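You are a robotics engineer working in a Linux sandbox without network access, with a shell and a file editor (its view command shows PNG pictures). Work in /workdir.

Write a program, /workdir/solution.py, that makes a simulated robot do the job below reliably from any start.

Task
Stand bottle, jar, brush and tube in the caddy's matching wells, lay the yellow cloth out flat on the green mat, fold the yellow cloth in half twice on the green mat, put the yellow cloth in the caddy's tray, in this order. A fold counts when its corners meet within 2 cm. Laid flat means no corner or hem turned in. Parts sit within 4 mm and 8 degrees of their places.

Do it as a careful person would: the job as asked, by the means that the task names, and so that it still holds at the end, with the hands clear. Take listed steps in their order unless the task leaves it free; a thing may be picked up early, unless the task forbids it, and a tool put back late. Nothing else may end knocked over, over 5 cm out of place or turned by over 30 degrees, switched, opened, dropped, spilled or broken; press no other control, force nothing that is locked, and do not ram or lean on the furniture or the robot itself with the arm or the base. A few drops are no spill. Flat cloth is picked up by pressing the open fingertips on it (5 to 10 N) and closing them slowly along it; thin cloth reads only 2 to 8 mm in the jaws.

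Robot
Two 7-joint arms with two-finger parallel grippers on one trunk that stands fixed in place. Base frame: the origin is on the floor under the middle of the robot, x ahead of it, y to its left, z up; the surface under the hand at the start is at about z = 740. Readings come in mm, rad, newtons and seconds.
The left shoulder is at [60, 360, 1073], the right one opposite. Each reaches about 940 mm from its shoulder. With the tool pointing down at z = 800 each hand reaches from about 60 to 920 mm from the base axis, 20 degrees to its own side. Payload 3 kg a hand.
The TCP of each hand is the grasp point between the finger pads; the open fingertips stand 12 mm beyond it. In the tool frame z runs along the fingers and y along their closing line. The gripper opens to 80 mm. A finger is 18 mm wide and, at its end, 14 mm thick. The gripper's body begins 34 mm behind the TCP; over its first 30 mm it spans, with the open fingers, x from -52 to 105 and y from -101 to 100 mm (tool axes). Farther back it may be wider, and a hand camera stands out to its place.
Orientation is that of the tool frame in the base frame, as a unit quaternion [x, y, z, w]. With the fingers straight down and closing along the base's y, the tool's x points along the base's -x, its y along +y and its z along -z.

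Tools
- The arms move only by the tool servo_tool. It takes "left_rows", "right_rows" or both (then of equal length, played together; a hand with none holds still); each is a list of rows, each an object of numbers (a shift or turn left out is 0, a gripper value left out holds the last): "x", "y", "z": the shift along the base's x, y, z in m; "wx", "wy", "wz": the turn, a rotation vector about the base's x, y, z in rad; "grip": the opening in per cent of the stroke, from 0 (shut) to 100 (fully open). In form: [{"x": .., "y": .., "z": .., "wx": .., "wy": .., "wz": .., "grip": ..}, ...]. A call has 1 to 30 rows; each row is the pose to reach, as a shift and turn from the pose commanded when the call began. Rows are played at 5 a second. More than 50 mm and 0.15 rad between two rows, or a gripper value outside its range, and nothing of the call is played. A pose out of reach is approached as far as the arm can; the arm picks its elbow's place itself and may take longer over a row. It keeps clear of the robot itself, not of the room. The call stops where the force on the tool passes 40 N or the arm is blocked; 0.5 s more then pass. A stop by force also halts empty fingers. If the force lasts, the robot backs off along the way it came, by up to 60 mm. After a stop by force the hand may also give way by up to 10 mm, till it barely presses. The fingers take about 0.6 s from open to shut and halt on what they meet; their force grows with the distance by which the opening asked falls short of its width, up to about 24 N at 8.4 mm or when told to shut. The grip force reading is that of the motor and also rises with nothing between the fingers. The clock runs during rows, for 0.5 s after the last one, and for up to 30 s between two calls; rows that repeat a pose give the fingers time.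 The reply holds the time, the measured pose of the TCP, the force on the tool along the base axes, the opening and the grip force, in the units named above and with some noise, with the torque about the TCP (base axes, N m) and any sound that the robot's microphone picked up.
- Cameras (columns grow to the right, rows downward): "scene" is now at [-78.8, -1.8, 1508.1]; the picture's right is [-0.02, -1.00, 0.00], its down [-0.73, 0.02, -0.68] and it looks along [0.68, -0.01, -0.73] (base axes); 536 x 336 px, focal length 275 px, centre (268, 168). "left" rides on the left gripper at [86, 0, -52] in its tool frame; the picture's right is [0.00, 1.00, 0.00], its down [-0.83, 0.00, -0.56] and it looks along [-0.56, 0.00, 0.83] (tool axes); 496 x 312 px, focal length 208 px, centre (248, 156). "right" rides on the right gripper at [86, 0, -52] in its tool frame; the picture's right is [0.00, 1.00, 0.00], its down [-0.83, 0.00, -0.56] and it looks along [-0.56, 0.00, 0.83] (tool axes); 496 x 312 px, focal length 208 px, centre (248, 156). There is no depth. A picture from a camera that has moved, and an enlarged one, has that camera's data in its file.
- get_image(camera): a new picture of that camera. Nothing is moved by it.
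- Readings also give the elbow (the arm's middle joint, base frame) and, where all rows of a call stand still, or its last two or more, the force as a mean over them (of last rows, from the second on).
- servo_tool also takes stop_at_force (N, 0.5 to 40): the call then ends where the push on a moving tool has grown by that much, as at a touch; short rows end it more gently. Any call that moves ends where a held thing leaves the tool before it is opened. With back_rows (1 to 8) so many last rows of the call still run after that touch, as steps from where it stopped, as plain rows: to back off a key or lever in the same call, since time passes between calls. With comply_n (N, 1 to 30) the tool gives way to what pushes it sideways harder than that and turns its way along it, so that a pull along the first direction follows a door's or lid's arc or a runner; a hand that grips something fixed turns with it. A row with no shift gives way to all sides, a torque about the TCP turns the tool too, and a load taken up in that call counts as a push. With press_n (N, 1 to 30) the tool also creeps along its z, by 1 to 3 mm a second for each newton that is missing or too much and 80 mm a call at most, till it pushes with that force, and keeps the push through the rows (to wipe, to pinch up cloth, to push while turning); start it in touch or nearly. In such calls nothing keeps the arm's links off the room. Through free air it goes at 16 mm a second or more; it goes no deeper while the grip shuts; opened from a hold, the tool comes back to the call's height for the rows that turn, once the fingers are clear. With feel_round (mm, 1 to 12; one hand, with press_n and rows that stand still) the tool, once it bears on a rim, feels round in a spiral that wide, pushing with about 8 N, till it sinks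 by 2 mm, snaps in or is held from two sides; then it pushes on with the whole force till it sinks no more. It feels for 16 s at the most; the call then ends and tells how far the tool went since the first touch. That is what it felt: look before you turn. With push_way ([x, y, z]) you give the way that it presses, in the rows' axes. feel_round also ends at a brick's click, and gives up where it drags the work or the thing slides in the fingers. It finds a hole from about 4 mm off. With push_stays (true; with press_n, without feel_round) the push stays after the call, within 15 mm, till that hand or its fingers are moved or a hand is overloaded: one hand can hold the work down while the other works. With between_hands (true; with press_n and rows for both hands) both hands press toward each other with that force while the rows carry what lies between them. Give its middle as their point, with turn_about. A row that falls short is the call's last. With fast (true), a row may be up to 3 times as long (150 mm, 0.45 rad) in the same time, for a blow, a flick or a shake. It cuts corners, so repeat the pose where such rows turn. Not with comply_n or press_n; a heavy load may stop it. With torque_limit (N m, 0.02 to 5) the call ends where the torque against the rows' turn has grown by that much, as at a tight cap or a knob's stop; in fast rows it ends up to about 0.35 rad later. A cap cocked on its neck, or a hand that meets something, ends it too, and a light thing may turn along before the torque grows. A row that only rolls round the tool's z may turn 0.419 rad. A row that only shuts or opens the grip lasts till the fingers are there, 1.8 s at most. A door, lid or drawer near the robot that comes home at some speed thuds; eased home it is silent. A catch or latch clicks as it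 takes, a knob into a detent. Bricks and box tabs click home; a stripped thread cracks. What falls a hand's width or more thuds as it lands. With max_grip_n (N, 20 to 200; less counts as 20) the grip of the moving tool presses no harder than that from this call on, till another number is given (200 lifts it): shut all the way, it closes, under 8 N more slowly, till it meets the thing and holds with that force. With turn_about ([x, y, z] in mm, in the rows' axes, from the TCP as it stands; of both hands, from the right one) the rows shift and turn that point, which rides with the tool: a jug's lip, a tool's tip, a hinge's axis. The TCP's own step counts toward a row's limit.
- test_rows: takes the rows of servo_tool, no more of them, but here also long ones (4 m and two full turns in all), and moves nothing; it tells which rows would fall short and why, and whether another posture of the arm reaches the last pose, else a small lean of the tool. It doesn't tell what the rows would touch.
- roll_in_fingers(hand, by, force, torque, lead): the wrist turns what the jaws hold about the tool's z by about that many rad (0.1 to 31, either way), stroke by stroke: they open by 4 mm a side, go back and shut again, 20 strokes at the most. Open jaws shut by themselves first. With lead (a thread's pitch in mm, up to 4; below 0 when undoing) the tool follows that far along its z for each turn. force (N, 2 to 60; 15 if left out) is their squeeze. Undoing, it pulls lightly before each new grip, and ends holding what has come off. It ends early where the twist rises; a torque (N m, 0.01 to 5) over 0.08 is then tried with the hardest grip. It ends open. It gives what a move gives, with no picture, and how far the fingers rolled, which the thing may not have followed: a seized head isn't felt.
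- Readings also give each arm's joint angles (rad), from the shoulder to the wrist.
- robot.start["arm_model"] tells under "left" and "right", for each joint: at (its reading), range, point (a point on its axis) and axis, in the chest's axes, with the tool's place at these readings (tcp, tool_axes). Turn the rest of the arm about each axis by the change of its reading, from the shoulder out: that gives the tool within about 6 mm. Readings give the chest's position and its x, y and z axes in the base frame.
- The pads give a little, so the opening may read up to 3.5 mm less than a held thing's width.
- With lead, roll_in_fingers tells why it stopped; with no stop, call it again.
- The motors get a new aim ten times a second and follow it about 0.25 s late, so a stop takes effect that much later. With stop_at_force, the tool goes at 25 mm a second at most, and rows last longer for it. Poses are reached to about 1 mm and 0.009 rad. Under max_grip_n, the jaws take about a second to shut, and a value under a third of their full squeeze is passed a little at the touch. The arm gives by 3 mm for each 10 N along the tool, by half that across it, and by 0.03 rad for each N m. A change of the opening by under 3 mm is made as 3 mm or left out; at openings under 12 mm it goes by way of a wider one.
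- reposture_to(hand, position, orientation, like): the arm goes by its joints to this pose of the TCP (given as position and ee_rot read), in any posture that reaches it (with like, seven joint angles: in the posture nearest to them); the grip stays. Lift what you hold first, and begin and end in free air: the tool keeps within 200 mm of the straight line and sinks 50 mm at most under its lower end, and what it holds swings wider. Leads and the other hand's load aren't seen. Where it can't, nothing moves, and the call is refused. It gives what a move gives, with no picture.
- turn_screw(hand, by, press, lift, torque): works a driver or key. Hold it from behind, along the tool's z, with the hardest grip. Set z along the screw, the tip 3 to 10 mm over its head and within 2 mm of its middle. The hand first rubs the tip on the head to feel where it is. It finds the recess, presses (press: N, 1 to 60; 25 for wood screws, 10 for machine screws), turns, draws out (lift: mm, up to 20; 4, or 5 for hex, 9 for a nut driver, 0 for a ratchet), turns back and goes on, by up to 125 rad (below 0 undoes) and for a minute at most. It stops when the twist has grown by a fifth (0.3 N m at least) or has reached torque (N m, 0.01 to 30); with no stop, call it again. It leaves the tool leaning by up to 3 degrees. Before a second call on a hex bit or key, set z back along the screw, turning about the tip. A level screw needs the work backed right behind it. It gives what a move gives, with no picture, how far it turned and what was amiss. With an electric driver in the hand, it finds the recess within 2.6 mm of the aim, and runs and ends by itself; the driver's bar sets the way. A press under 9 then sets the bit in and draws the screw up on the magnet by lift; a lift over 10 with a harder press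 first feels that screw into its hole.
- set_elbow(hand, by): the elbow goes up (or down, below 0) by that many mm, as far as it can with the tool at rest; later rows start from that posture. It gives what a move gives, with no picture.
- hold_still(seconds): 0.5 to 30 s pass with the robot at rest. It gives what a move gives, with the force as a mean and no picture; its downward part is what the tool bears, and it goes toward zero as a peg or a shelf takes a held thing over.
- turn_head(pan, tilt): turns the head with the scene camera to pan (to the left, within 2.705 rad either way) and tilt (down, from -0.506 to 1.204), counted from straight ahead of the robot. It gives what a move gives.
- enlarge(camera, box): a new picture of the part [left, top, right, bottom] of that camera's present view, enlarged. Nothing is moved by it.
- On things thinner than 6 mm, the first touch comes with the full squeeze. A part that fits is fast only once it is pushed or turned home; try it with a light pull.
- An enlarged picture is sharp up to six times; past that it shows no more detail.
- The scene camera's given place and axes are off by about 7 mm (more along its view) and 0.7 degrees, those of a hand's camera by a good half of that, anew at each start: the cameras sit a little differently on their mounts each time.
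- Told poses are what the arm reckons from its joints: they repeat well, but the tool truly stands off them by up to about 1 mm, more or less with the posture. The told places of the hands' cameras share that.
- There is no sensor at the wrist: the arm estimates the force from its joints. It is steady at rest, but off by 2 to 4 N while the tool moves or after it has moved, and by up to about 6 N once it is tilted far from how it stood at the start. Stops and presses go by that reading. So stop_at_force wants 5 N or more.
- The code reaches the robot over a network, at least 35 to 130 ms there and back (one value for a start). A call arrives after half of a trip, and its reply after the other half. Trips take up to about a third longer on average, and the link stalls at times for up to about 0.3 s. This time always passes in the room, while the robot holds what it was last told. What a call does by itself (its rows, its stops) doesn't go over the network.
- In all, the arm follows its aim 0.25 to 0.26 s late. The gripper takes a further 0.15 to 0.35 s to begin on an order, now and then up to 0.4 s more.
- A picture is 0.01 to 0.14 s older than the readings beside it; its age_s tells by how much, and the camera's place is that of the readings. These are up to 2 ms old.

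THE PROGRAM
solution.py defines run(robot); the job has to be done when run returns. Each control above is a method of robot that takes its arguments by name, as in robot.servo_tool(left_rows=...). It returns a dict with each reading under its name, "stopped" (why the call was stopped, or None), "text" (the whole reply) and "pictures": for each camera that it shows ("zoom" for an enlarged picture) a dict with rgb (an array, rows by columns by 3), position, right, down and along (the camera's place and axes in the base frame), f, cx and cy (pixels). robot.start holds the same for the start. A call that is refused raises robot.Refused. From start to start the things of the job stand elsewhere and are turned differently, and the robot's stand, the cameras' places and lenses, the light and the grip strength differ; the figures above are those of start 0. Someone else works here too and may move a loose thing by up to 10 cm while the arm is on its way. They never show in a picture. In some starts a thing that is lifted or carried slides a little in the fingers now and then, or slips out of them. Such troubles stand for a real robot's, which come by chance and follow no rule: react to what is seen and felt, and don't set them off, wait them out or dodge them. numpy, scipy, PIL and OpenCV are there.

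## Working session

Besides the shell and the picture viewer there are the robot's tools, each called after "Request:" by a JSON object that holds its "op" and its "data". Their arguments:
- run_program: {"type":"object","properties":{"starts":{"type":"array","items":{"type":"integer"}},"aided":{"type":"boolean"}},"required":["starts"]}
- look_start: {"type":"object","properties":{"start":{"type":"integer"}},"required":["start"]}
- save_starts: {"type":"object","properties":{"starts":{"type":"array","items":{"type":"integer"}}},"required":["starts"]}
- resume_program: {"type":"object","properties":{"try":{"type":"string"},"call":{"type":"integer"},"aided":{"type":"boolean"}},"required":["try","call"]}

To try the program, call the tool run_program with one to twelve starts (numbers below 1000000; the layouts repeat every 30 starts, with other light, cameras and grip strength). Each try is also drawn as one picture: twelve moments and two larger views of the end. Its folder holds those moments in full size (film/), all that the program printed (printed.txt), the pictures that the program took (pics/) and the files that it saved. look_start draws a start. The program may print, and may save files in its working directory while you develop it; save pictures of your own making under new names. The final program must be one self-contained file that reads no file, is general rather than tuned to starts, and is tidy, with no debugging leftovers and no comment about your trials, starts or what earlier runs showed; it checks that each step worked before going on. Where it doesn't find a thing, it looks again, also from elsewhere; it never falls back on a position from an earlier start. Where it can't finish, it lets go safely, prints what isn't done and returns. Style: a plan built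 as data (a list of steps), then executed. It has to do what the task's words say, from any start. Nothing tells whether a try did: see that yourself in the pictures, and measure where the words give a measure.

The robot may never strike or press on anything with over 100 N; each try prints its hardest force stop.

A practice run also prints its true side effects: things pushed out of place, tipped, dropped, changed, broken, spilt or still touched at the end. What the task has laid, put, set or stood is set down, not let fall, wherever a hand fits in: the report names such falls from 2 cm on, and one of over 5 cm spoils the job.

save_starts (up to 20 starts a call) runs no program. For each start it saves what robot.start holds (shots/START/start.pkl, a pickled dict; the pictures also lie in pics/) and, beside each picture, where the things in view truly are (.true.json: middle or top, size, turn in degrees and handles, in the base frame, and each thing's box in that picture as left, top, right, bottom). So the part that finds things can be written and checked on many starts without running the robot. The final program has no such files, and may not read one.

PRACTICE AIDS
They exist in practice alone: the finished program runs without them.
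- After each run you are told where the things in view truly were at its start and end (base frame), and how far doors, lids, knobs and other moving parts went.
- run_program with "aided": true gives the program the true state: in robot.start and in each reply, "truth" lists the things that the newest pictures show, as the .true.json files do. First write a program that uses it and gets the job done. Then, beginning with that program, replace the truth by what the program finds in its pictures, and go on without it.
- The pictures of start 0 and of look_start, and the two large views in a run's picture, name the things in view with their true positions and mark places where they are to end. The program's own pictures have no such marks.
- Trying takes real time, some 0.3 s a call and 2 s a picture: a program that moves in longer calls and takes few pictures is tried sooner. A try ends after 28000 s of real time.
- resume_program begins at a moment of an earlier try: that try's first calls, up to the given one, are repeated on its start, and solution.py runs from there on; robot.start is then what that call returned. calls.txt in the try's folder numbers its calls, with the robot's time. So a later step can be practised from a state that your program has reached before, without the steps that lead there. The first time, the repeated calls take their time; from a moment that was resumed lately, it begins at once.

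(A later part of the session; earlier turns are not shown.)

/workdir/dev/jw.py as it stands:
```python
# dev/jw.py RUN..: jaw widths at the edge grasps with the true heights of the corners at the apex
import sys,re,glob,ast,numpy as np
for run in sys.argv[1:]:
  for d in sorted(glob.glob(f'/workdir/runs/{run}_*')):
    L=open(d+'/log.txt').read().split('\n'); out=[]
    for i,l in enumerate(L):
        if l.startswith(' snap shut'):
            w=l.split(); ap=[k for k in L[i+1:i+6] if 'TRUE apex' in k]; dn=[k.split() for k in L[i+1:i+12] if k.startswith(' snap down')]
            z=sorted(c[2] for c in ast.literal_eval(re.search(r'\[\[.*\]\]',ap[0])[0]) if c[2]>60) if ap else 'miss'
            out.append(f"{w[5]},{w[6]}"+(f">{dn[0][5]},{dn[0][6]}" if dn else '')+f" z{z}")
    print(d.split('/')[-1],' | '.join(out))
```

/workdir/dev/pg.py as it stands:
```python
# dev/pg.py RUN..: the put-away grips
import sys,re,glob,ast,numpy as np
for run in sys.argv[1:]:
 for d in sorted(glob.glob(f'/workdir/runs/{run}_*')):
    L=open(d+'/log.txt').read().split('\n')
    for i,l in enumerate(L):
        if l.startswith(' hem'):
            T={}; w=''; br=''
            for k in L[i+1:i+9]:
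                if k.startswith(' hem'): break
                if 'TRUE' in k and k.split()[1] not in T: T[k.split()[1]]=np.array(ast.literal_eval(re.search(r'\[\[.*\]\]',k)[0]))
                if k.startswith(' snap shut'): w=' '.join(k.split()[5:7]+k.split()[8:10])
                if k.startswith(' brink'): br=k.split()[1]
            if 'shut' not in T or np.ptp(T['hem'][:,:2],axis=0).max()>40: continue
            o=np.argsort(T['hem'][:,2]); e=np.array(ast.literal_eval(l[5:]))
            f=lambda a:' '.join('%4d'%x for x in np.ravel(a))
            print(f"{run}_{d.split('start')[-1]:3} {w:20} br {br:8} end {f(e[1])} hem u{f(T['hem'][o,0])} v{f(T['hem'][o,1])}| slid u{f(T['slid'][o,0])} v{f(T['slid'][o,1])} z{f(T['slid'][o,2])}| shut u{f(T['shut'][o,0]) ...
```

Request:
{"op": "run_program", "data": {"starts": [124,125,126,127,128,129,130,131,132,133,134,135], "aided": true}}

```text
start 124: the program ran to its end; ended at 1018 s after 594 calls; force stops 0; side effects: none; picture: runs/064_start124/film.png
truly, at the start (base frame, mm): alcohol bottle middle [477.0, 152.0, 788.0], turned -45.0 degrees; flux jar middle [481.0, 7.0, 765.0], turned -45.0 degrees; dusting brush middle [407.0, 74.0, 783.0], turned -45.0 degrees; swab tube middle [548.0, 81.0, 778.0], turned -45.0 degrees; yellow cloth middle [819.0, -204.0, 758.0], its own corners [[892.0, -138.0, 741.0], [866.0, -225.0, 741.0], [788.0, -258.0, 744.0], [729.0, -131.0, 741.0]], 21% lying open; green mat top [827.0, -191.0, 740.0], turned -45.0 degrees; caddy's tray top [481.0, 78.0, 744.0], turned -45.0 degrees; cleaning caddy middle [506.0, 103.0, 751.0], turned -45.0 degrees
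truly, at the end (base frame, mm): alcohol bottle middle [524.0, 239.0, 788.0], turned -45.0 degrees; flux jar middle [570.0, 195.0, 765.0], turned -45.0 degrees; dusting brush middle [612.0, 152.0, 783.0], turned -45.0 degrees; swab tube middle [647.0, 116.0, 778.0], turned -45.0 degrees; yellow cloth middle [707.0, -109.0, 742.0], its own corners [[700.0, 99.0, 743.0], [517.0, -111.0, 752.0], [715.0, -319.0, 746.0], [903.0, -96.0, 741.0]], 92% lying open; green mat top [827.0, -191.0, 740.0], turned -45.0 degrees; caddy's tray top [481.0, 78.0, 744.0], turned -45.0 degrees; cleaning caddy middle [505.0, 103.0, 751.0], turned -45.0 degrees
   20 s  find the mat, the caddy and the items: done
   57 s  stand the bottle in its well: done
   94 s  stand the jar in its well: done
  131 s  stand the brush in its well: done
  164 s  stand the tube in its well: done
  175 s  find the cloth: done
  272 s  lay the cloth out flat on the mat: the sides of the cloth measure 202, 280, 317, 326 mm
  316 s  lay the cloth out flat on the mat: a corner of the cloth is turned in
  321 s  lay the cloth out flat on the mat: a corner of the cloth is turned in
  370 s  lay the cloth out flat on the mat: done
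  416 s  fold the cloth in half: done
  438 s  turn the strip: done
  485 s  fold the cloth in half again: done
  500 s  turn the packet: done
  579 s  put the cloth in the tray: done
  599 s  leave all items in their wells: done
  606 s  find the cloth: done
  720 s  lay the cloth out flat on the mat: a tip of the cloth lies out of reach
  737 s  lay the cloth out flat on the mat: the sides of the cloth measure 99, 113, 251, 336 mm
  825 s  lay the cloth out flat on the mat: the cloth has no four straight edges
  912 s  lay the cloth out flat on the mat: stopped in row 21 (right hand): the held thing left the tool; the commanded pose is now the measured one
  927 s  lay the cloth out flat on the mat: the cloth has no four straight edges
  965 s  lay the cloth out flat on the mat: the sides of the cloth measure 262, 287, 295, 299 mm
 1016 s  lay the cloth out flat on the mat: a corner of the cloth is turned in
Not done: lay the cloth out flat on the mat

start 125: the program ran to its end; ended at 1042 s after 593 calls; force stops 0; side effects: none; picture: runs/064_start125/film.png
truly, at the start (base frame, mm): alcohol bottle middle [477.0, 152.0, 788.0], turned -45.0 degrees; flux jar middle [481.0, 7.0, 765.0], turned -45.0 degrees; dusting brush middle [407.0, 74.0, 783.0], turned -45.0 degrees; swab tube middle [548.0, 81.0, 778.0], turned -45.0 degrees; yellow cloth middle [819.0, -204.0, 758.0], its own corners [[892.0, -138.0, 741.0], [866.0, -225.0, 741.0], [788.0, -258.0, 744.0], [729.0, -131.0, 741.0]], 21% lying open; green mat top [827.0, -191.0, 740.0], turned -45.0 degrees; caddy's tray top [481.0, 78.0, 744.0], turned -45.0 degrees; cleaning caddy middle [506.0, 103.0, 751.0], turned -45.0 degrees
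truly, at the end (base frame, mm): alcohol bottle middle [523.0, 238.0, 788.0], turned -44.0 degrees; flux jar middle [568.0, 193.0, 765.0], turned 85.0 degrees; dusting brush middle [612.0, 151.0, 783.0], turned -45.0 degrees; swab tube middle [646.0, 115.0, 778.0], turned -45.0 degrees; yellow cloth middle [713.0, -130.0, 745.0], its own corners [[753.0, -44.0, 742.0], [714.0, -303.0, 745.0], [522.0, -118.0, 741.0], [748.0, 18.0, 741.0]], 70% lying open; green mat top [827.0, -191.0, 740.0], turned -45.0 degrees; caddy's tray top [480.0, 77.0, 744.0], turned -45.0 degrees; cleaning caddy middle [505.0, 102.0, 751.0], turned -45.0 degrees
   22 s  find the mat, the caddy and the items: done
   59 s  stand the bottle in its well: done
   80 s  stand the jar in its well: stopped in row 5 (left hand): the held thing left the tool; the commanded pose is now the measured one
  121 s  stand the jar in its well: stopped in row 13 (left hand): the held thing left the tool; the commanded pose is now the measured one
  196 s  stand the jar in its well: the jar does not stand in its well
  253 s  stand the jar in its well: done
  297 s  stand the brush in its well: done
  330 s  stand the tube in its well: done
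  339 s  find the cloth: done
  433 s  lay the cloth out flat on the mat: the sides of the cloth measure 17, 201, 298, 305 mm
  526 s  lay the cloth out flat on the mat: the sides of the cloth measure 50, 289, 315, 367 mm
  617 s  lay the cloth out flat on the mat: the sides of the cloth measure 234, 255, 306, 308 mm
  739 s  lay the cloth out flat on the mat: the cloth has no four straight edges
  844 s  lay the cloth out flat on the mat: the sides of the cloth measure 70, 274, 288, 296 mm
  852 s  lay the cloth out flat on the mat: an arm fell short of its aim
  865 s  lay the cloth out flat on the mat: the sides of the cloth measure 69, 273, 290, 294 mm
  957 s  lay the cloth out flat on the mat: the cloth has no four straight edges
  997 s  lay the cloth out flat on the mat: the sides of the cloth measure 93, 297, 350, 353 mm
 1039 s  lay the cloth out flat on the mat: the sides of the cloth measure 174, 263, 274, 298 mm
Not done: lay the cloth out flat on the mat

start 126: the program ran to its end; ended at 1087 s after 604 calls; force stops 0; side effects: none; picture: runs/064_start126/film.png
truly, at the start (base frame, mm): alcohol bottle middle [442.0, 187.0, 788.0], turned -45.0 degrees; flux jar middle [445.0, 42.0, 765.0], turned -45.0 degrees; dusting brush middle [371.0, 110.0, 783.0], turned -45.0 degrees; swab tube middle [513.0, 117.0, 778.0], turned -45.0 degrees; yellow cloth middle [784.0, -168.0, 758.0], its own corners [[857.0, -103.0, 741.0], [831.0, -190.0, 741.0], [752.0, -223.0, 744.0], [694.0, -95.0, 741.0]], 21% lying open; green mat top [792.0, -156.0, 740.0], turned -45.0 degrees; caddy's tray top [445.0, 113.0, 744.0], turned -45.0 degrees; cleaning caddy middle [470.0, 138.0, 751.0], turned -45.0 degrees
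truly, at the end (base frame, mm): alcohol bottle middle [490.0, 274.0, 788.0], turned -45.0 degrees; flux jar middle [536.0, 229.0, 765.0], turned -45.0 degrees; dusting brush middle [578.0, 186.0, 783.0], turned -45.0 degrees; swab tube middle [613.0, 150.0, 778.0], turned -45.0 degrees; yellow cloth middle [664.0, -99.0, 746.0], its own corners [[617.0, -269.0, 741.0], [534.0, -111.0, 743.0], [698.0, 95.0, 745.0], [756.0, -58.0, 748.0]], 59% lying open; green mat top [792.0, -156.0, 740.0], turned -45.0 degrees; caddy's tray top [446.0, 113.0, 744.0], turned -45.0 degrees; cleaning caddy middle [471.0, 137.0, 751.0], turned -45.0 degrees
   20 s  find the mat, the caddy and the items: done
   61 s  stand the bottle in its well: done
  112 s  stand the jar in its well: done
  152 s  stand the brush in its well: done
  196 s  stand the tube in its well: done
  205 s  find the cloth: done
  303 s  lay the cloth out flat on the mat: the cloth has no four straight edges
  390 s  lay the cloth out flat on the mat: the cloth slipped out of the fingers
  409 s  lay the cloth out flat on the mat: the sides of the cloth measure 77, 137, 201, 235 mm
  465 s  lay the cloth out flat on the mat: a tip of the cloth lies out of reach
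  477 s  lay the cloth out flat on the mat: the sides of the cloth measure 136, 141, 217, 298 mm
  571 s  lay the cloth out flat on the mat: the cloth has no four straight edges
  670 s  lay the cloth out flat on the mat: the cloth has no four straight edges
  766 s  lay the cloth out flat on the mat: the sides of the cloth measure 188, 248, 248, 309 mm
  827 s  lay the cloth out flat on the mat: a tip of the cloth lies out of reach
  844 s  lay the cloth out flat on the mat: the sides of the cloth measure 125, 134, 207, 257 mm
  876 s  lay the cloth out flat on the mat: a tip of the cloth lies out of reach
  900 s  lay the cloth out flat on the mat: the sides of the cloth measure 112, 127, 167, 228 mm
  944 s  lay the cloth out flat on the mat: an arm fell short of its aim
  968 s  lay the cloth out flat on the mat: the sides of the cloth measure 103, 146, 173, 214 mm
 1083 s  lay the cloth out flat on the mat: the sides of the cloth measure 165, 218, 255, 304 mm
Not done: lay the cloth out flat on the mat

start 127: the program ran to its end; ended at 1031 s after 595 calls; force stops 0; side effects: none; picture: runs/064_start127/film.png
truly, at the start (base frame, mm): alcohol bottle middle [477.0, 223.0, 788.0], turned -45.0 degrees; flux jar middle [481.0, 78.0, 765.0], turned -45.0 degrees; dusting brush middle [407.0, 145.0, 783.0], turned -45.0 degrees; swab tube middle [548.0, 152.0, 778.0], turned -45.0 degrees; yellow cloth middle [819.0, -133.0, 758.0], its own corners [[892.0, -68.0, 741.0], [866.0, -154.0, 741.0], [788.0, -187.0, 744.0], [729.0, -60.0, 741.0]], 21% lying open; green mat top [827.0, -120.0, 740.0], turned -45.0 degrees; caddy's tray top [481.0, 148.0, 744.0], turned -45.0 degrees; cleaning caddy middle [506.0, 173.0, 751.0], turned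 -45.0 degrees
truly, at the end (base frame, mm): alcohol bottle middle [524.0, 310.0, 788.0], turned -45.0 degrees; flux jar middle [569.0, 263.0, 765.0], turned -45.0 degrees; dusting brush middle [613.0, 223.0, 783.0], turned -45.0 degrees; swab tube middle [649.0, 187.0, 778.0], turned -45.0 degrees; yellow cloth middle [713.0, -18.0, 743.0], its own corners [[692.0, 173.0, 747.0], [877.0, -9.0, 741.0], [726.0, -221.0, 741.0], [516.0, -39.0, 754.0]], 90% lying open; green mat top [827.0, -120.0, 740.0], turned -45.0 degrees; caddy's tray top [481.0, 148.0, 744.0], turned -45.0 degrees; cleaning caddy middle [506.0, 173.0, 751.0], turned -45.0 degrees
   22 s  find the mat, the caddy and the items: done
   62 s  stand the bottle in its well: done
  112 s  stand the jar in its well: done
  149 s  stand the brush in its well: done
  191 s  stand the tube in its well: done
  199 s  find the cloth: done
  295 s  lay the cloth out flat on the mat: the sides of the cloth measure 145, 181, 279, 306 mm
  387 s  lay the cloth out flat on the mat: the sides of the cloth measure 96, 246, 251, 263 mm
  492 s  lay the cloth out flat on the mat: the sides of the cloth measure 140, 246, 259, 293 mm
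  548 s  lay the cloth out flat on the mat: a tip of the cloth lies out of reach
  562 s  lay the cloth out flat on the mat: the sides of the cloth measure 54, 137, 282, 352 mm
  667 s  lay the cloth out flat on the mat: the sides of the cloth measure 193, 250, 288, 310 mm
  769 s  lay the cloth out flat on the mat: the sides of the cloth measure 61, 297, 313, 375 mm
  880 s  lay the cloth out flat on the mat: the sides of the cloth measure 193, 278, 291, 293 mm
  922 s  lay the cloth out flat on the mat: the sides of the cloth measure 266, 267, 268, 274 mm
 1028 s  lay the cloth out flat on the mat: the sides of the cloth measure 268, 281, 287, 290 mm
Not done: lay the cloth out flat on the mat

start 128: the program ran to its end; ended at 1041 s after 563 calls; force stops 1, the hardest at 40 N; side effects: none; picture: runs/064_start128/film.png
truly, at the start (base frame, mm): alcohol bottle middle [442.0, 258.0, 788.0], turned -45.0 degrees; flux jar middle [445.0, 113.0, 765.0], turned -45.0 degrees; dusting brush middle [371.0, 180.0, 783.0], turned -45.0 degrees; swab tube middle [513.0, 187.0, 778.0], turned -45.0 degrees; yellow cloth middle [784.0, -98.0, 758.0], its own corners [[857.0, -32.0, 741.0], [831.0, -119.0, 741.0], [752.0, -152.0, 744.0], [694.0, -24.0, 741.0]], 21% lying open; green mat top [792.0, -85.0, 740.0], turned -45.0 degrees; caddy's tray top [445.0, 184.0, 744.0], turned -45.0 degrees; cleaning caddy middle [470.0, 209.0, 751.0], turned -45.0 degrees
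truly, at the end (base frame, mm): alcohol bottle middle [489.0, 346.0, 788.0], turned -45.0 degrees; flux jar middle [533.0, 301.0, 765.0], turned -45.0 degrees; dusting brush middle [577.0, 258.0, 783.0], turned -45.0 degrees; swab tube middle [612.0, 223.0, 778.0], turned -45.0 degrees; yellow cloth middle [679.0, -40.0, 748.0], its own corners [[732.0, 28.0, 742.0], [681.0, 95.0, 751.0], [498.0, -11.0, 744.0], [687.0, -209.0, 750.0]], 52% lying open; green mat top [792.0, -85.0, 740.0], turned -45.0 degrees; caddy's tray top [445.0, 184.0, 744.0], turned -45.0 degrees; cleaning caddy middle [470.0, 209.0, 751.0], turned -45.0 degrees
   21 s  find the mat, the caddy and the items: done
   62 s  stand the bottle in its well: done
  111 s  stand the jar in its well: done
  149 s  stand the brush in its well: done
  185 s  stand the tube in its well: done
  192 s  find the cloth: done
  294 s  lay the cloth out flat on the mat: the cloth slipped out of the fingers
  313 s  lay the cloth out flat on the mat: the sides of the cloth measure 133, 148, 169, 193 mm
  364 s  lay the cloth out flat on the mat: the cloth slipped out of the fingers
  385 s  lay the cloth out flat on the mat: the sides of the cloth measure 55, 183, 201, 243 mm
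  495 s  lay the cloth out flat on the mat: the sides of the cloth measure 238, 263, 268, 302 mm
  541 s  lay the cloth out flat on the mat: the sides of the cloth measure 263, 266, 275, 293 mm
  621 s  lay the cloth out flat on the mat: the sides of the cloth measure 220, 233, 292, 297 mm
  721 s  lay the cloth out flat on the mat: the sides of the cloth measure 212, 240, 268, 283 mm
  753 s  lay the cloth out flat on the mat: an arm fell short of its aim
  776 s  lay the cloth out flat on the mat: the sides of the cloth measure 144, 157, 168, 169 mm
  889 s  lay the cloth out flat on the mat: the cloth has no four straight edges
  990 s  lay the cloth out flat on the mat: the sides of the cloth measure 142, 145, 286, 309 mm
 1036 s  lay the cloth out flat on the mat: the sides of the cloth measure 71, 250, 258, 271 mm
Not done: lay the cloth out flat on the mat

start 129: the program ran to its end; ended at 1015 s after 573 calls; force stops 1, the hardest at 40 N; side effects: none; picture: runs/064_start129/film.png
truly, at the start (base frame, mm): alcohol bottle middle [477.0, 152.0, 788.0], turned -45.0 degrees; flux jar middle [481.0, 7.0, 765.0], turned -45.0 degrees; dusting brush middle [407.0, 74.0, 783.0], turned -45.0 degrees; swab tube middle [548.0, 81.0, 778.0], turned -45.0 degrees; yellow cloth middle [819.0, -204.0, 758.0], its own corners [[892.0, -138.0, 741.0], [866.0, -225.0, 741.0], [788.0, -258.0, 744.0], [729.0, -131.0, 741.0]], 21% lying open; green mat top [827.0, -191.0, 740.0], turned -45.0 degrees; caddy's tray top [481.0, 78.0, 744.0], turned -45.0 degrees; cleaning caddy middle [506.0, 103.0, 751.0], turned -45.0 degrees
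truly, at the end (base frame, mm): alcohol bottle middle [523.0, 241.0, 788.0], turned -44.0 degrees; flux jar middle [569.0, 193.0, 765.0], turned -45.0 degrees; dusting brush middle [612.0, 152.0, 783.0], turned -45.0 degrees; swab tube middle [647.0, 118.0, 778.0], turned -45.0 degrees; yellow cloth middle [667.0, -128.0, 745.0], its own corners [[624.0, 65.0, 741.0], [516.0, -158.0, 749.0], [718.0, -327.0, 741.0], [820.0, -92.0, 748.0]], 85% lying open; green mat top [827.0, -191.0, 740.0], turned -45.0 degrees; caddy's tray top [480.0, 78.0, 744.0], turned -45.0 degrees; cleaning caddy middle [505.0, 103.0, 751.0], turned -45.0 degrees
   21 s  find the mat, the caddy and the items: done
   58 s  stand the bottle in its well: done
   97 s  stand the jar in its well: done
  141 s  stand the brush in its well: done
  174 s  stand the tube in its well: done
  184 s  find the cloth: done
  299 s  lay the cloth out flat on the mat: the sides of the cloth measure 238, 289, 297, 306 mm
  394 s  lay the cloth out flat on the mat: the sides of the cloth measure 185, 202, 235, 290 mm
  482 s  lay the cloth out flat on the mat: the cloth slipped out of the fingers
  501 s  lay the cloth out flat on the mat: the sides of the cloth measure 119, 141, 197, 202 mm
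  613 s  lay the cloth out flat on the mat: the sides of the cloth measure 175, 238, 295, 310 mm
  710 s  lay the cloth out flat on the mat: the sides of the cloth measure 129, 282, 284, 303 mm
  808 s  lay the cloth out flat on the mat: the sides of the cloth measure 162, 255, 298, 302 mm
  919 s  lay the cloth out flat on the mat: the sides of the cloth measure 136, 261, 298, 298 mm
  973 s  lay the cloth out flat on the mat: the sides of the cloth measure 231, 267, 285, 288 mm
 1012 s  lay the cloth out flat on the mat: the sides of the cloth measure 263, 264, 280, 306 mm
Not done: lay the cloth out flat on the mat

start 130: the program ran to its end; ended at 1057 s after 616 calls; force stops 0; side effects: none; picture: runs/064_start130/film.png
truly, at the start (base frame, mm): alcohol bottle middle [477.0, 152.0, 788.0], turned -45.0 degrees; flux jar middle [481.0, 7.0, 765.0], turned -45.0 degrees; dusting brush middle [407.0, 74.0, 783.0], turned -45.0 degrees; swab tube middle [548.0, 81.0, 778.0], turned -45.0 degrees; yellow cloth middle [819.0, -204.0, 758.0], its own corners [[892.0, -138.0, 741.0], [866.0, -225.0, 741.0], [788.0, -258.0, 744.0], [729.0, -131.0, 741.0]], 21% lying open; green mat top [827.0, -191.0, 740.0], turned -45.0 degrees; caddy's tray top [481.0, 78.0, 744.0], turned -45.0 degrees; cleaning caddy middle [506.0, 103.0, 751.0], turned -45.0 degrees
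truly, at the end (base frame, mm): alcohol bottle middle [524.0, 240.0, 788.0], turned -45.0 degrees; flux jar middle [571.0, 195.0, 765.0], turned -45.0 degrees; dusting brush middle [612.0, 152.0, 783.0], turned -45.0 degrees; swab tube middle [647.0, 116.0, 778.0], turned -45.0 degrees; yellow cloth middle [723.0, -77.0, 745.0], its own corners [[790.0, -270.0, 745.0], [780.0, -18.0, 741.0], [694.0, 103.0, 741.0], [548.0, -130.0, 749.0]], 67% lying open; green mat top [827.0, -191.0, 740.0], turned -45.0 degrees; caddy's tray top [481.0, 78.0, 744.0], turned -45.0 degrees; cleaning caddy middle [506.0, 103.0, 751.0], turned -45.0 degrees
   21 s  find the mat, the caddy and the items: done
   58 s  stand the bottle in its well: done
   97 s  stand the jar in its well: done
  135 s  stand the brush in its well: done
  171 s  stand the tube in its well: done
  183 s  find the cloth: done
  297 s  lay the cloth out flat on the mat: the cloth has no four straight edges
  352 s  lay the cloth out flat on the mat: a corner of the cloth is turned in
  376 s  lay the cloth out flat on the mat: a corner of the cloth is turned in
  420 s  lay the cloth out flat on the mat: a corner of the cloth is turned in
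  445 s  lay the cloth out flat on the mat: the cloth lies in pleats
  488 s  lay the cloth out flat on the mat: the sides of the cloth measure 266, 275, 290, 303 mm
  550 s  lay the cloth out flat on the mat: the cloth does not lie wholly on the mat
  554 s  lay the cloth out flat on the mat: the cloth lies out of reach
  560 s  lay the cloth out flat on the mat: the cloth does not lie wholly on the mat
  602 s  lay the cloth out flat on the mat: done
  651 s  fold the cloth in half: done
  674 s  turn the strip: done
  724 s  fold the cloth in half again: done
  739 s  turn the packet: done
  820 s  put the cloth in the tray: done
  840 s  leave all items in their wells: done
  848 s  find the cloth: done
  956 s  lay the cloth out flat on the mat: the cloth has no four straight edges
 1053 s  lay the cloth out flat on the mat: the sides of the cloth measure 173, 270, 301, 312 mm
Not done: lay the cloth out flat on the mat

start 131: the program ran to its end; ended at 1039 s after 582 calls; force stops 0; side effects: none; picture: runs/064_start131/film.png
truly, at the start (base frame, mm): alcohol bottle middle [477.0, 152.0, 788.0], turned -45.0 degrees; flux jar middle [481.0, 7.0, 765.0], turned -45.0 degrees; dusting brush middle [407.0, 74.0, 783.0], turned -45.0 degrees; swab tube middle [548.0, 81.0, 778.0], turned -45.0 degrees; yellow cloth middle [819.0, -204.0, 758.0], its own corners [[892.0, -138.0, 741.0], [866.0, -225.0, 741.0], [788.0, -258.0, 744.0], [729.0, -131.0, 741.0]], 21% lying open; caddy's tray top [481.0, 78.0, 744.0], turned -45.0 degrees; cleaning caddy middle [506.0, 103.0, 751.0], turned -45.0 degrees
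truly, at the end (base frame, mm): alcohol bottle middle [524.0, 240.0, 788.0], turned -50.0 degrees; flux jar middle [569.0, 194.0, 765.0], turned -45.0 degrees; dusting brush middle [613.0, 152.0, 783.0], turned -45.0 degrees; swab tube middle [647.0, 117.0, 778.0], turned -45.0 degrees; yellow cloth middle [721.0, -109.0, 743.0], its own corners [[712.0, 91.0, 751.0], [525.0, -117.0, 751.0], [723.0, -313.0, 747.0], [920.0, -101.0, 744.0]], 94% lying open; green mat top [827.0, -191.0, 740.0], turned -45.0 degrees; caddy's tray top [481.0, 78.0, 744.0], turned -45.0 degrees; cleaning caddy middle [506.0, 103.0, 751.0], turned -45.0 degrees
   20 s  find the mat, the caddy and the items: done
   57 s  stand the bottle in its well: done
   95 s  stand the jar in its well: done
  138 s  stand the brush in its well: done
  171 s  stand the tube in its well: done
  180 s  find the cloth: done
  230 s  lay the cloth out flat on the mat: the cloth slipped out of the fingers
  254 s  lay the cloth out flat on the mat: the sides of the cloth measure 117, 151, 164, 211 mm
  356 s  lay the cloth out flat on the mat: the sides of the cloth measure 143, 260, 294, 324 mm
  400 s  lay the cloth out flat on the mat: the sides of the cloth measure 252, 262, 264, 296 mm
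  454 s  lay the cloth out flat on the mat: the sides of the cloth measure 234, 261, 282, 294 mm
  475 s  lay the cloth out flat on the mat: the cloth slipped out of the fingers
  495 s  lay the cloth out flat on the mat: the sides of the cloth measure 116, 152, 186, 259 mm
  566 s  lay the cloth out flat on the mat: the cloth slipped out of the fingers
  587 s  lay the cloth out flat on the mat: the sides of the cloth measure 132, 207, 209, 275 mm
  648 s  lay the cloth out flat on the mat: the cloth slipped out of the fingers
  670 s  lay the cloth out flat on the mat: the sides of the cloth measure 103, 154, 165, 201 mm
  795 s  lay the cloth out flat on the mat: the sides of the cloth measure 107, 134, 286, 290 mm
  893 s  lay the cloth out flat on the mat: the sides of the cloth measure 158, 290, 307, 317 mm
  936 s  lay the cloth out flat on the mat: the sides of the cloth measure 251, 260, 303, 308 mm
  976 s  lay the cloth out flat on the mat: the sides of the cloth measure 272, 278, 278, 296 mm
 1036 s  lay the cloth out flat on the mat: a hem of the cloth is out of line
Not done: lay the cloth out flat on the mat

start 132: the program ran to its end; ended at 1035 s after 582 calls; force stops 0; side effects: none; picture: runs/064_start132/film.png
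truly, at the start (base frame, mm): alcohol bottle middle [477.0, 152.0, 788.0], turned -45.0 degrees; flux jar middle [481.0, 7.0, 765.0], turned -45.0 degrees; dusting brush middle [407.0, 74.0, 783.0], turned -45.0 degrees; swab tube middle [548.0, 81.0, 778.0], turned -45.0 degrees; yellow cloth middle [819.0, -204.0, 758.0], its own corners [[892.0, -138.0, 741.0], [866.0, -225.0, 741.0], [788.0, -258.0, 744.0], [729.0, -131.0, 741.0]], 21% lying open; green mat top [827.0, -191.0, 740.0], turned -45.0 degrees; caddy's tray top [481.0, 78.0, 744.0], turned -45.0 degrees; cleaning caddy middle [506.0, 103.0, 751.0], turned -45.0 degrees
truly, at the end (base frame, mm): alcohol bottle middle [525.0, 240.0, 788.0], turned -45.0 degrees; flux jar middle [570.0, 194.0, 765.0], turned -46.0 degrees; dusting brush middle [612.0, 151.0, 783.0], turned -45.0 degrees; swab tube middle [648.0, 116.0, 778.0], turned -45.0 degrees; yellow cloth middle [717.0, -130.0, 748.0], its own corners [[671.0, 25.0, 741.0], [541.0, -123.0, 758.0], [704.0, -304.0, 744.0], [838.0, -122.0, 741.0]], 71% lying open; green mat top [827.0, -191.0, 740.0], turned -45.0 degrees; caddy's tray top [481.0, 78.0, 744.0], turned -45.0 degrees; cleaning caddy middle [506.0, 103.0, 751.0], turned -45.0 degrees
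   22 s  find the mat, the caddy and the items: done
   61 s  stand the bottle in its well: done
  100 s  stand the jar in its well: done
  145 s  stand the brush in its well: done
  179 s  stand the tube in its well: done
  188 s  find the cloth: done
  289 s  lay the cloth out flat on the mat: the cloth has no four straight edges
  330 s  lay the cloth out flat on the mat: the sides of the cloth measure 261, 272, 276, 302 mm
  412 s  lay the cloth out flat on the mat: the sides of the cloth measure 260, 266, 281, 296 mm
  457 s  lay the cloth out flat on the mat: a corner of the cloth is turned in
  510 s  lay the cloth out flat on the mat: done
  559 s  fold the cloth in half: done
  581 s  turn the strip: done
  634 s  fold the cloth in half again: done
  650 s  turn the packet: done
  730 s  put the cloth in the tray: done
  751 s  leave all items in their wells: done
  758 s  find the cloth: done
  870 s  lay the cloth out flat on the mat: the sides of the cloth measure 224, 276, 281, 305 mm
  988 s  lay the cloth out flat on the mat: the cloth has no four straight edges
 1032 s  lay the cloth out flat on the mat: the sides of the cloth measure 220, 252, 257, 295 mm
Not done: lay the cloth out flat on the mat

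start 133: the program ran to its end; ended at 1010 s after 578 calls; force stops 0; side effects: none; picture: runs/064_start133/film.png
truly, at the start (base frame, mm): alcohol bottle middle [442.0, 187.0, 788.0], turned -45.0 degrees; flux jar middle [445.0, 42.0, 765.0], turned -45.0 degrees; dusting brush middle [371.0, 110.0, 783.0], turned -45.0 degrees; swab tube middle [513.0, 117.0, 778.0], turned -45.0 degrees; yellow cloth middle [784.0, -168.0, 758.0], its own corners [[857.0, -103.0, 741.0], [831.0, -190.0, 741.0], [752.0, -223.0, 744.0], [694.0, -95.0, 741.0]], 21% lying open; green mat top [792.0, -156.0, 740.0], turned -45.0 degrees; caddy's tray top [445.0, 113.0, 744.0], turned -45.0 degrees; cleaning caddy middle [470.0, 138.0, 751.0], turned -45.0 degrees
truly, at the end (base frame, mm): alcohol bottle middle [488.0, 275.0, 788.0], turned -147.0 degrees; flux jar middle [534.0, 230.0, 765.0], turned -45.0 degrees; dusting brush middle [577.0, 187.0, 783.0], turned -45.0 degrees; swab tube middle [611.0, 153.0, 778.0], turned -45.0 degrees; yellow cloth middle [650.0, -91.0, 747.0], its own corners [[502.0, -84.0, 749.0], [702.0, 88.0, 741.0], [543.0, -74.0, 747.0], [701.0, -287.0, 741.0]], 52% lying open; green mat top [792.0, -156.0, 740.0], turned -45.0 degrees; caddy's tray top [445.0, 113.0, 744.0], turned -45.0 degrees; cleaning caddy middle [470.0, 138.0, 751.0], turned -45.0 degrees
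   20 s  find the mat, the caddy and the items: done
   39 s  stand the bottle in its well: stopped in row 7 (left hand): the held thing left the tool; the commanded pose is now the measured one
   66 s  stand the bottle in its well: the bottle does not stand in its well
  112 s  stand the bottle in its well: the bottle does not stand in its well
  152 s  stand the bottle in its well: the bottle does not stand in its well
  188 s  stand the bottle in its well: the bottle does not stand in its well
  253 s  stand the bottle in its well: the bottle does not stand in its well
  295 s  stand the bottle in its well: done
  331 s  stand the jar in its well: done
  378 s  stand the brush in its well: done
  420 s  stand the tube in its well: done
  428 s  find the cloth: done
  527 s  lay the cloth out flat on the mat: the cloth has no four straight edges
  570 s  lay the cloth out flat on the mat: the cloth lies in pleats
  593 s  lay the cloth out flat on the mat: done
  640 s  fold the cloth in half: done
  662 s  turn the strip: done
  710 s  fold the cloth in half again: done
  725 s  turn the packet: done
  807 s  put the cloth in the tray: done
  827 s  leave all items in their wells: done
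  834 s  find the cloth: done
  929 s  lay the cloth out flat on the mat: the cloth has no four straight edges
  968 s  lay the cloth out flat on the mat: the sides of the cloth measure 61, 304, 308, 350 mm
 1007 s  lay the cloth out flat on the mat: the cloth has no four straight edges
Not done: lay the cloth out flat on the mat

start 134: the program ran to its end; ended at 1023 s after 598 calls; force stops 0; side effects: none; picture: runs/064_start134/film.png
truly, at the start (base frame, mm): alcohol bottle middle [477.0, 152.0, 788.0], turned -45.0 degrees; flux jar middle [481.0, 7.0, 765.0], turned -45.0 degrees; dusting brush middle [407.0, 74.0, 783.0], turned -45.0 degrees; swab tube middle [548.0, 81.0, 778.0], turned -45.0 degrees; yellow cloth middle [819.0, -204.0, 758.0], its own corners [[892.0, -138.0, 741.0], [866.0, -225.0, 741.0], [788.0, -258.0, 744.0], [729.0, -131.0, 741.0]], 21% lying open; green mat top [827.0, -191.0, 740.0], turned -45.0 degrees; caddy's tray top [481.0, 78.0, 744.0], turned -45.0 degrees; cleaning caddy middle [506.0, 103.0, 751.0], turned -45.0 degrees
truly, at the end (base frame, mm): alcohol bottle middle [524.0, 240.0, 788.0], turned -45.0 degrees; flux jar middle [569.0, 194.0, 765.0], turned -45.0 degrees; dusting brush middle [612.0, 151.0, 783.0], turned -45.0 degrees; swab tube middle [647.0, 116.0, 778.0], turned -45.0 degrees; yellow cloth middle [727.0, -102.0, 742.0], its own corners [[737.0, -306.0, 742.0], [525.0, -107.0, 741.0], [721.0, 102.0, 741.0], [897.0, -102.0, 741.0]], 94% lying open; green mat top [827.0, -191.0, 740.0], turned -45.0 degrees; caddy's tray top [481.0, 78.0, 744.0], turned -45.0 degrees; cleaning caddy middle [506.0, 103.0, 751.0], turned -45.0 degrees
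   22 s  find the mat, the caddy and the items: done
   59 s  stand the bottle in its well: done
   96 s  stand the jar in its well: done
  133 s  stand the brush in its well: done
  170 s  stand the tube in its well: done
  182 s  find the cloth: done
  280 s  lay the cloth out flat on the mat: the cloth has no four straight edges
  322 s  lay the cloth out flat on the mat: the sides of the cloth measure 245, 258, 262, 303 mm
  398 s  lay the cloth out flat on the mat: the sides of the cloth measure 262, 280, 287, 302 mm
  486 s  lay the cloth out flat on the mat: a corner of the cloth is turned in
  491 s  lay the cloth out flat on the mat: a corner of the cloth is turned in
  545 s  lay the cloth out flat on the mat: done
  593 s  fold the cloth in half: done
  614 s  turn the strip: done
  664 s  fold the cloth in half again: done
  679 s  turn the packet: done
  760 s  put the cloth in the tray: done
  781 s  leave all items in their wells: done
  788 s  find the cloth: done
  883 s  lay the cloth out flat on the mat: the sides of the cloth measure 140, 223, 255, 287 mm
  928 s  lay the cloth out flat on the mat: a hem of the cloth is out of line
  953 s  lay the cloth out flat on the mat: a corner of the cloth is turned in
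  996 s  lay the cloth out flat on the mat: a corner of the cloth is turned in
 1020 s  lay the cloth out flat on the mat: a corner of the cloth is turned in
Not done: lay the cloth out flat on the mat

start 135: the program ran to its end; ended at 1014 s after 608 calls; force stops 0; side effects: none; picture: runs/064_start135/film.png
truly, at the start (base frame, mm): alcohol bottle middle [442.0, 187.0, 788.0], turned -45.0 degrees; flux jar middle [445.0, 42.0, 765.0], turned -45.0 degrees; dusting brush middle [371.0, 110.0, 783.0], turned -45.0 degrees; swab tube middle [513.0, 117.0, 778.0], turned -45.0 degrees; yellow cloth middle [784.0, -168.0, 758.0], its own corners [[857.0, -103.0, 741.0], [831.0, -190.0, 741.0], [752.0, -223.0, 744.0], [694.0, -95.0, 741.0]], 21% lying open; green mat top [792.0, -156.0, 740.0], turned -45.0 degrees; caddy's tray top [445.0, 113.0, 744.0], turned -45.0 degrees; cleaning caddy middle [470.0, 138.0, 751.0], turned -45.0 degrees
truly, at the end (base frame, mm): alcohol bottle middle [518.0, 276.0, 788.0], turned -54.0 degrees; flux jar middle [560.0, 225.0, 765.0], turned -52.0 degrees; dusting brush middle [597.0, 177.0, 783.0], turned -51.0 degrees; swab tube middle [626.0, 139.0, 778.0], turned -53.0 degrees; yellow cloth middle [677.0, -75.0, 745.0], its own corners [[691.0, -285.0, 743.0], [768.0, -38.0, 741.0], [690.0, 120.0, 750.0], [517.0, -78.0, 760.0]], 77% lying open; green mat top [792.0, -156.0, 740.0], turned -45.0 degrees; caddy's tray top [455.0, 122.0, 744.0], turned -52.0 degrees; cleaning caddy middle [483.0, 143.0, 751.0], turned -52.0 degrees
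   20 s  find the mat, the caddy and the items: done
   58 s  stand the bottle in its well: done
  107 s  stand the jar in its well: done
  146 s  stand the brush in its well: done
  187 s  stand the tube in its well: done
  196 s  find the cloth: done
  290 s  lay the cloth out flat on the mat: the cloth has no four straight edges
  328 s  lay the cloth out flat on the mat: a corner of the cloth is turned in
  366 s  lay the cloth out flat on the mat: a corner of the cloth is turned in
  459 s  lay the cloth out flat on the mat: the sides of the cloth measure 273, 286, 291, 297 mm
  534 s  lay the cloth out flat on the mat: a corner of the cloth is turned in
  574 s  lay the cloth out flat on the mat: the sides of the cloth measure 271, 271, 294, 296 mm
  634 s  lay the cloth out flat on the mat: the cloth lies in pleats
  673 s  lay the cloth out flat on the mat: the sides of the cloth measure 252, 269, 274, 306 mm
  712 s  lay the cloth out flat on the mat: the sides of the cloth measure 255, 285, 286, 298 mm
  712 s  lay the cloth out flat on the mat: the cloth lies out of reach
  717 s  lay the cloth out flat on the mat: the sides of the cloth measure 254, 285, 286, 298 mm
  820 s  lay the cloth out flat on the mat: the sides of the cloth measure 82, 266, 282, 353 mm
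  907 s  lay the cloth out flat on the mat: the sides of the cloth measure 181, 279, 298, 326 mm
 1011 s  lay the cloth out flat on the mat: the sides of the cloth measure 231, 276, 282, 302 mm
Not done: lay the cloth out flat on the mat
```

```bash
cd /workdir; python dev/tl.py 064 | cut -c1-250; python dev/pg.py 064; python dev/pa.py 064; python dev/jw.py 064 | grep ',' | cut -c1-200; grep -h "^STOP" runs/064_start12[89]/log.txt | grep -v "as much as was asked" | cut -c1-200
```

```text
124 items 164 
    FLAT 370 (1 spreads) F1 e9 F2 e8 TRAY 579 e8 r[2.7,3.3,4.5,4.2]
125 X[80.4 stand the jar in its w : stopped in row 5 (left hand): the held thing left the tool; the comman ['stand', '_stow', '_car e] X[121.2 stand the jar in its w : stopped in row 13 (left hand): the held thing left the tool; the comma ['stand', '
126 items 196
127 items 191
128 items 185
129 items 174
130 items 171 
    FLAT 602 (1 spreads) F1 e10 F2 e11 TRAY 820 e12 r[3.3,6.4,6.3,4.9]
131 items 171
132 items 179 
    FLAT 510 (1 spreads) F1 e10 F2 e15 TRAY 730 e13 r[2.2,2.9,1.3,4.2]
133 X[39.3 stand the bottle in it : stopped in row 7 (left hand): the held thing left the tool; the comman ['stand', '_stow', '_car e] items 420 
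    FLAT 593 (1 spreads) F1 e8 F2 e10 TRAY 807 e13 r[5.2,6.1,4.7,5.9]
134 items 170 
    FLAT 545 (1 spreads) F1 e12 F2 e14 TRAY 760 e14 r[3.6,1.9,2.7,5.4]
135 items 187
064_124 6.2 4.7 19.0 21.2    br -208.05  end  -82 -175 hem u -92  -91  -94  -93 v-173 -173 -176 -173| slid u -91  -91  -93  -92 v-227 -229 -233 -233 z -13   -9   -9   -1| shut u -93  -93  -97  -95 v-228 -231 -235 -235 z  15   18   21   22
064_130 5.5 4.5 28.8 28.9    br -204.27  end  -82 -178 hem u -92  -88  -95  -86 v-174 -167 -175 -172| slid u -92  -87  -93  -85 v-225 -219 -229 -226 z  -9   -6    0    0| shut u -94  -88  -99  -88 v-229 -221 -232 -228 z  18   12   23   19
064_132 4.0 4.7 43.3 42.8    br -207.31  end  -83 -178 hem u -88  -86  -91  -95 v-168 -171 -175 -178| slid u -89  -85  -89  -94 v-212 -226 -230 -234 z -14   -4    0   -1| shut u -88  -86  -91  -96 v-220 -226 -229 -234 z  11   16   19   23
064_133 4.2 4.2 39.6 40.3    br -201.23  end  -78 -175 hem u -84  -89  -86  -92 v-172 -169 -174 -174| slid u -85  -89  -87  -92 v-224 -221 -227 -227 z  -6   -3   -3    0| shut u -88  -92  -89  -97 v-224 -222 -228 -229 z  16   16   21   22
064_134 5.0 4.3 27.1 27.1    br -208.28  end  -82 -178 hem u -89  -93  -91  -99 v-172 -170 -178 -177| slid u -87  -92  -89  -97 v-227 -227 -236 -235 z  -8    0    0    2| shut u -88  -93  -91 -100 v-228 -227 -235 -236 z  15   15   21   23
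064_124 v:   0  -3   0 | shut  -3  -7  -7 | down z   3   7   7 | end   4   3   3   u:   1  -2  -1 |   2   0   0   z:   2   5   8 |   3   4   8
064_130 v:  -7  -5  -8 | shut  -8  -7 -11 | down z   9   7  14 | end  -4  -1  -6   u:  -4   2  -7 |  -3   2  -7   z:   0   6   4 |   1  10   8
064_132 v:  -3  -7 -10 | shut  -6  -9 -14 | down z   8  10  16 | end   0  -1  -4   u:   2  -3  -7 |   3  -1  -6   z:   2   6   7 |   4  10  11
064_133 v:   3  -2  -2 | shut   2  -4  -5 | down z  -2   5   7 | end   2  -2  -2   u:  -5  -2  -8 |  -2   2  -4   z:   2   3   6 |   3   5  12
064_134 v:   2  -6  -5 | shut   1  -7  -8 | down z  -2   6   9 | end   4  -1  -2   u:  -4  -2 -10 |  -4  -2 -11   z:   5   6  10 |   4   6   9
before
[[-4. -2. -7.]
 [ 0. -5. -5.]
 [ 2.  6.  7.]]
after
[[-2.  0. -6.]
 [ 2. -1. -2.]
 [ 3.  6.  9.]]
sd
[[2.8 1.6 3.6]
 [3.  1.7 3. ]
 [1.1 2.5 1.6]]
064_start124 2.7,2.0>2.3,2.0 z[161, 168] | 2.7,3.1>2.7,2.7 z[163, 166] | 6.2,4.7>5.1,4.7 z[201, 205, 208, 209]
064_start130 2.0,2.0>2.0,1.8 z[154, 162] | 2.5,2.5>2.5,2.8 z[160, 165] | 5.5,4.5>4.8,4.5 z[196, 202, 206, 209]
064_start132 1.9,1.9>1.9,1.9 z[161, 163] | 2.2,2.5>2.2,2.8 z[164, 165] | 4.0,4.7>4.0,4.0 z[191, 199, 200, 207]
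064_start133 1.9,1.9>1.9,1.9 z[160, 162] | 2.3,2.9>2.3,3.0 z[163, 166] | 4.2,4.2>3.6,4.2 z[200, 203, 207, 209]
064_start134 1.9,1.9>1.9,1.9 z[162, 166] | 2.6,2.7>2.6,2.9 z[165, 167] | 5.0,4.3>4.5,4.2 z[197, 200, 206, 209]
STOP 364.0 stopped in row 11 (left hand): the held thing left the tool; the commanded pose is now the
STOP 569.1 stopped in row 6 (right hand): the force on the tool passed its limit at 40 N (the reading
STOP 849.7 stopped in row 1 (right hand): the held thing left the tool; the commanded pose is now the
STOP 260.1 stopped in row 2 (right hand): the held thing left the tool; the commanded pose is now the
STOP 482.1 stopped in row 15 (right hand): the held thing left the tool; the commanded pose is now th
STOP 575.8 stopped in row 2 (right hand): the held thing left the tool; the commanded pose is now the
STOP 911.1 stopped in row 6 (right hand): the force on the tool passed its limit at 40 N (the reading
```

```bash
cd /workdir; grep -n -i "caddy\|STOP" runs/064_start135/log.txt | cut -c1-200 | head -30; sed -n 1,60p runs/064_start133/log.txt | cut -c1-200
```

```text
5:caddy 6.84 23.65 5.5 0.66
6:caddy -0.37 -0.09 5.5 0.68
15:DONE 19.5 find the mat, the caddy and the items
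21:STOP 44.3 stopped in row 9 (left hand): the force on the tool changed by as much as was asked; the c
24:caddy 0.24 0.01 5.49 0.58
38:STOP 85.5 stopped in row 9 (left hand): the force on the tool changed by as much as was asked; the c
43:caddy -0.42 1.14 5.5 0.52
56:STOP 131.4 stopped in row 9 (left hand): the force on the tool changed by as much as was asked; the c
59:caddy 0.55 -0.7 5.5 0.45
71:STOP 166.4 stopped in row 9 (left hand): the force on the tool changed by as much as was asked; the c
76:caddy 0.09 -0.54 5.5 0.44
96:STOP 242.9 stopped in row 15 (right hand): the force on the tool changed by as much as was asked; the
105:STOP 270.6 stopped in row 10 (right hand): the force on the tool changed by as much as was asked; the
119:STOP 307.5 stopped in row 6 (right hand): the force on the tool changed by as much as was asked; the 
148:STOP 378.5 stopped in row 2 (left hand): the held thing left the tool; the commanded pose is now the 
155:STOP 393.5 stopped in row 4 (right hand): the force on the tool changed by as much as was asked; the 
168:STOP 439.4 stopped in row 7 (right hand): the force on the tool changed by as much as was asked; the 
206:STOP 554.5 stopped in row 6 (right hand): the force on the tool changed by as much as was asked; the 
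242:STOP 653.8 stopped in row 6 (right hand): the force on the tool changed by as much as was asked; the 
284:STOP 772.8 stopped in row 18 (right hand): the force on the tool changed by as much as was asked; the
293:STOP 800.6 stopped in row 10 (right hand): the force on the tool changed by as much as was asked; the
311:STOP 863.2 stopped in row 16 (right hand): the force on the tool changed by as much as was asked; the
320:STOP 889.7 stopped in row 11 (right hand): the force on the tool changed by as much as was asked; the
337:STOP 950.9 stopped in row 24 (right hand): the force on the tool changed by as much as was asked; the
350:STOP 991.4 stopped in row 10 (right hand): the force on the tool changed by as much as was asked; the
VARIANT 22 {}
error right [0.2, -0.3, -5.1] [40.1, 39.9]
mat [788.7, -157.4, 740.0] -44.71 [309.3, 183.4]
error left [-1.8, -1.4, -0.7] [40.5, 41.2]
caddy -10.34 18.65 5.5 0.71
caddy 0.41 0.22 5.5 0.72
 fills bottle 0.05 {'centre': [442.0, 187.0, 788.0], 'tilt': 0, 'yaw': -45.0}
 found bottle [441.7, 186.7, 790.0] 1 -155 0.35 up [441.0, 186.6, 746.1] 1.01 {'centre': [442.0, 187.0, 788.0], 'tilt': 0, 'yaw': -45.0}
 fills jar 0.18 {'centre': [445.0, 42.0, 765.0], 'tilt': 0, 'yaw': -45.0}
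 found jar [444.0, 39.5, 767.0] 6 84 0.46 up [443.7, 41.1, 748.3] 0.92 {'centre': [445.0, 42.0, 765.0], 'tilt': 0, 'yaw': -45.0}
 fills brush 0.07 {'centre': [371.0, 110.0, 783.0], 'tilt': 0, 'yaw': -45.0}
 found brush [370.2, 108.4, 784.7] 0 -124 0.63 up [370.2, 108.3, 745.8] 1.0 {'centre': [371.0, 110.0, 783.0], 'tilt': 0, 'yaw': -45.0}
 fills tube 0.14 {'centre': [513.0, 117.0, 778.0], 'tilt': 0, 'yaw': -45.0}
 found tube [511.3, 115.3, 780.8] 2 65 0.32 up [511.5, 115.1, 746.5] 0.98 {'centre': [513.0, 117.0, 778.0], 'tilt': 0, 'yaw': -45.0}
DONE 20.2 find the mat, the caddy and the items
attitude bottle True 10.0 [0.0, -0.0, -0.8]
well bottle [0.0, 1.3, -0.0] 0.9 1.0
 stands bottle [442.2, 186.6, 788.0] 0.44 {'centre': [442.0, 187.0, 788.0], 'tilt': 0, 'yaw': -45.0}
 grip 35.0 39.5
 way 10.0 [-68.5, 99.2] [8.4, 22.4, 33.0, 33.0, 33.0, 33.0, 33.0, 33.0]
STOP 38.3 stopped in row 7 (left hand): the held thing left the tool; the commanded pose is now the 
SETBACK 39.3 stand the bottle in it : stopped in row 7 (left hand): the held thing left the tool; the comman ['stand', '_stow', '_carry']
caddy -0.11 0.39 5.5 0.73
 fills bottle 0.05 {'centre': [398.0, 169.0, 762.0], 'tilt': 90, 'yaw': -43.0}
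 found bottle [397.0, 167.7, 763.4] 91 -134 0.53 up [389.7, 160.4, 761.1] 0.19 {'centre': [398.0, 169.0, 762.0], 'tilt': 90, 'yaw': -43.0}
 fills jar 0.17 {'centre': [446.0, 42.0, 765.0], 'tilt': 0, 'yaw': -45.0}
 found jar [443.7, 40.2, 767.3] 5 82 0.47 up [443.3, 41.5, 748.6] 0.94 {'centre': [446.0, 42.0, 765.0], 'tilt': 0, 'yaw': -45.0}
 fills brush 0.07 {'centre': [371.0, 110.0, 783.0], 'tilt': 0, 'yaw': -45.0}
 found brush [370.4, 108.6, 785.9] 1 102 0.58 up [370.5, 108.8, 746.3] 0.98 {'centre': [371.0, 110.0, 783.0], 'tilt': 0, 'yaw': -45.0}
 fills tube 0.13 {'centre': [513.0, 117.0, 778.0], 'tilt': 0, 'yaw': -45.0}
 found tube [511.5, 115.4, 779.8] 1 120 0.32 up [511.5, 115.3, 745.7] 1.0 {'centre': [513.0, 117.0, 778.0], 'tilt': 0, 'yaw': -45.0}
 unwound left 65.5 [-0.8, -1.1, 1.4, 2.7, 1.2, 1.2, 0.3]
 fills bottle 0.01 {'centre': [398.0, 169.0, 762.0], 'tilt': 90, 'yaw': -43.0}
 found bottle [397.4, 167.9, 762.7] 89 -133 0.55 up [400.1, 172.4, 734.1] 0.16 {'centre': [398.0, 169.0, 762.0], 'tilt': 90, 'yaw': -43.0}
SETBACK 65.5 stand the bottle in it : the bottle does not stand in its well ['check']
ACT roll bottle 6.0 [386.2, 164.7, 792.9, 0.0, 0.0, -2.3] [0.7, -0.7, 0.0]
STOP 75.1 stopped in row 5 (left hand): the force on the tool changed by as much as was asked; the c
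 unwound left 85.9 [-0.3, -0.5, 0.1, 2.6, 0.1, 1.0, -0.2]
 unwound left 90.5 [-0.9, -1.1, 1.3, 2.4, 1.1, 1.4, 0.4]
 unwound left 96.2 [0.3, -0.3, 0.2, 2.6, 0.1, 0.8, -0.4]
caddy 0.09 -0.2 5.5 0.73
 fills bottle 0.05 {'centre': [418.0, 151.0, 761.0], 'tilt': 90, 'yaw': -41.0}
 found bottle [417.0, 150.2, 762.3] 91 -132 0.5 up [418.5, 149.3, 747.0] 0.24 {'centre': [418.0, 151.0, 761.0], 'tilt': 90, 'yaw': -41.0}
 fills jar 0.18 {'centre': [446.0, 42.0, 765.0], 'tilt': 0, 'yaw': -45.0}
 found jar [443.9, 39.6, 766.4] 6 81 0.45 up [444.0, 41.1, 748.7] 0.94 {'centre': [446.0, 42.0, 765.0], 'tilt': 0, 'yaw': -45.0}
 fills brush 0.07 {'centre': [371.0, 110.0, 783.0], 'tilt': 0, 'yaw': -45.0}
 found brush [370.5, 108.7, 785.2] 1 178 0.53 up [370.4, 108.4, 745.8] 1.0 {'centre': [371.0, 110.0, 783.0], 'tilt': 0, 'yaw': -45.0}
 fills tube 0.13 {'centre': [513.0, 117.0, 778.0], 'tilt': 0, 'yaw': -45.0}
 found tube [511.5, 115.0, 779.3] 1 84 0.33 up [511.6, 115.3, 745.7] 0.99 {'centre': [513.0, 117.0, 778.0], 'tilt': 0, 'yaw': -45.0}
 fills bottle 0.01 {'centre': [418.0, 151.0, 761.0], 'tilt': 90, 'yaw': -41.0}
 found bottle [417.1, 150.5, 762.1] 89 -132 0.38 up [427.9, 163.4, 747.8] 0.22 {'centre': [418.0, 151.0, 761.0], 'tilt': 90, 'yaw': -41.0}
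SETBACK 112.4 stand the bottle in it : the bottle does not stand in its well ['check']
ACT roll bottle 27.03 [405.9, 147.1, 792.3, 0.0, 0.0, -2.3] [0.7, -0.7, 0.0]
STOP 122.3 stopped in row 5 (left hand): the force on the tool changed by as much as was asked; the c
 unwound left 135.9 [-0.9, -1.1, 1.3, 2.4, 1.1, 1.3, 0.4]
caddy -0.07 -0.15 5.5 0.72
 fills bottle 0.05 {'centre': [431.0, 140.0, 761.0], 'tilt': 90, 'yaw': 138.0}
 found bottle [430.2, 138.4, 761.9] 90 -131 0.48 up [435.2, 144.7, 734.2] 0.27 {'centre': [431.0, 140.0, 761.0], 'tilt': 90, 'yaw': 138.0}
 fills jar 0.16 {'centre': [446.0, 42.0, 765.0], 'tilt': 0, 'yaw': -45.0}
 found jar [443.6, 40.0, 767.5] 6 85 0.44 up [443.9, 40.9, 747.5] 0.97 {'centre': [446.0, 42.0, 765.0], 'tilt': 0, 'yaw': -45.0}
```

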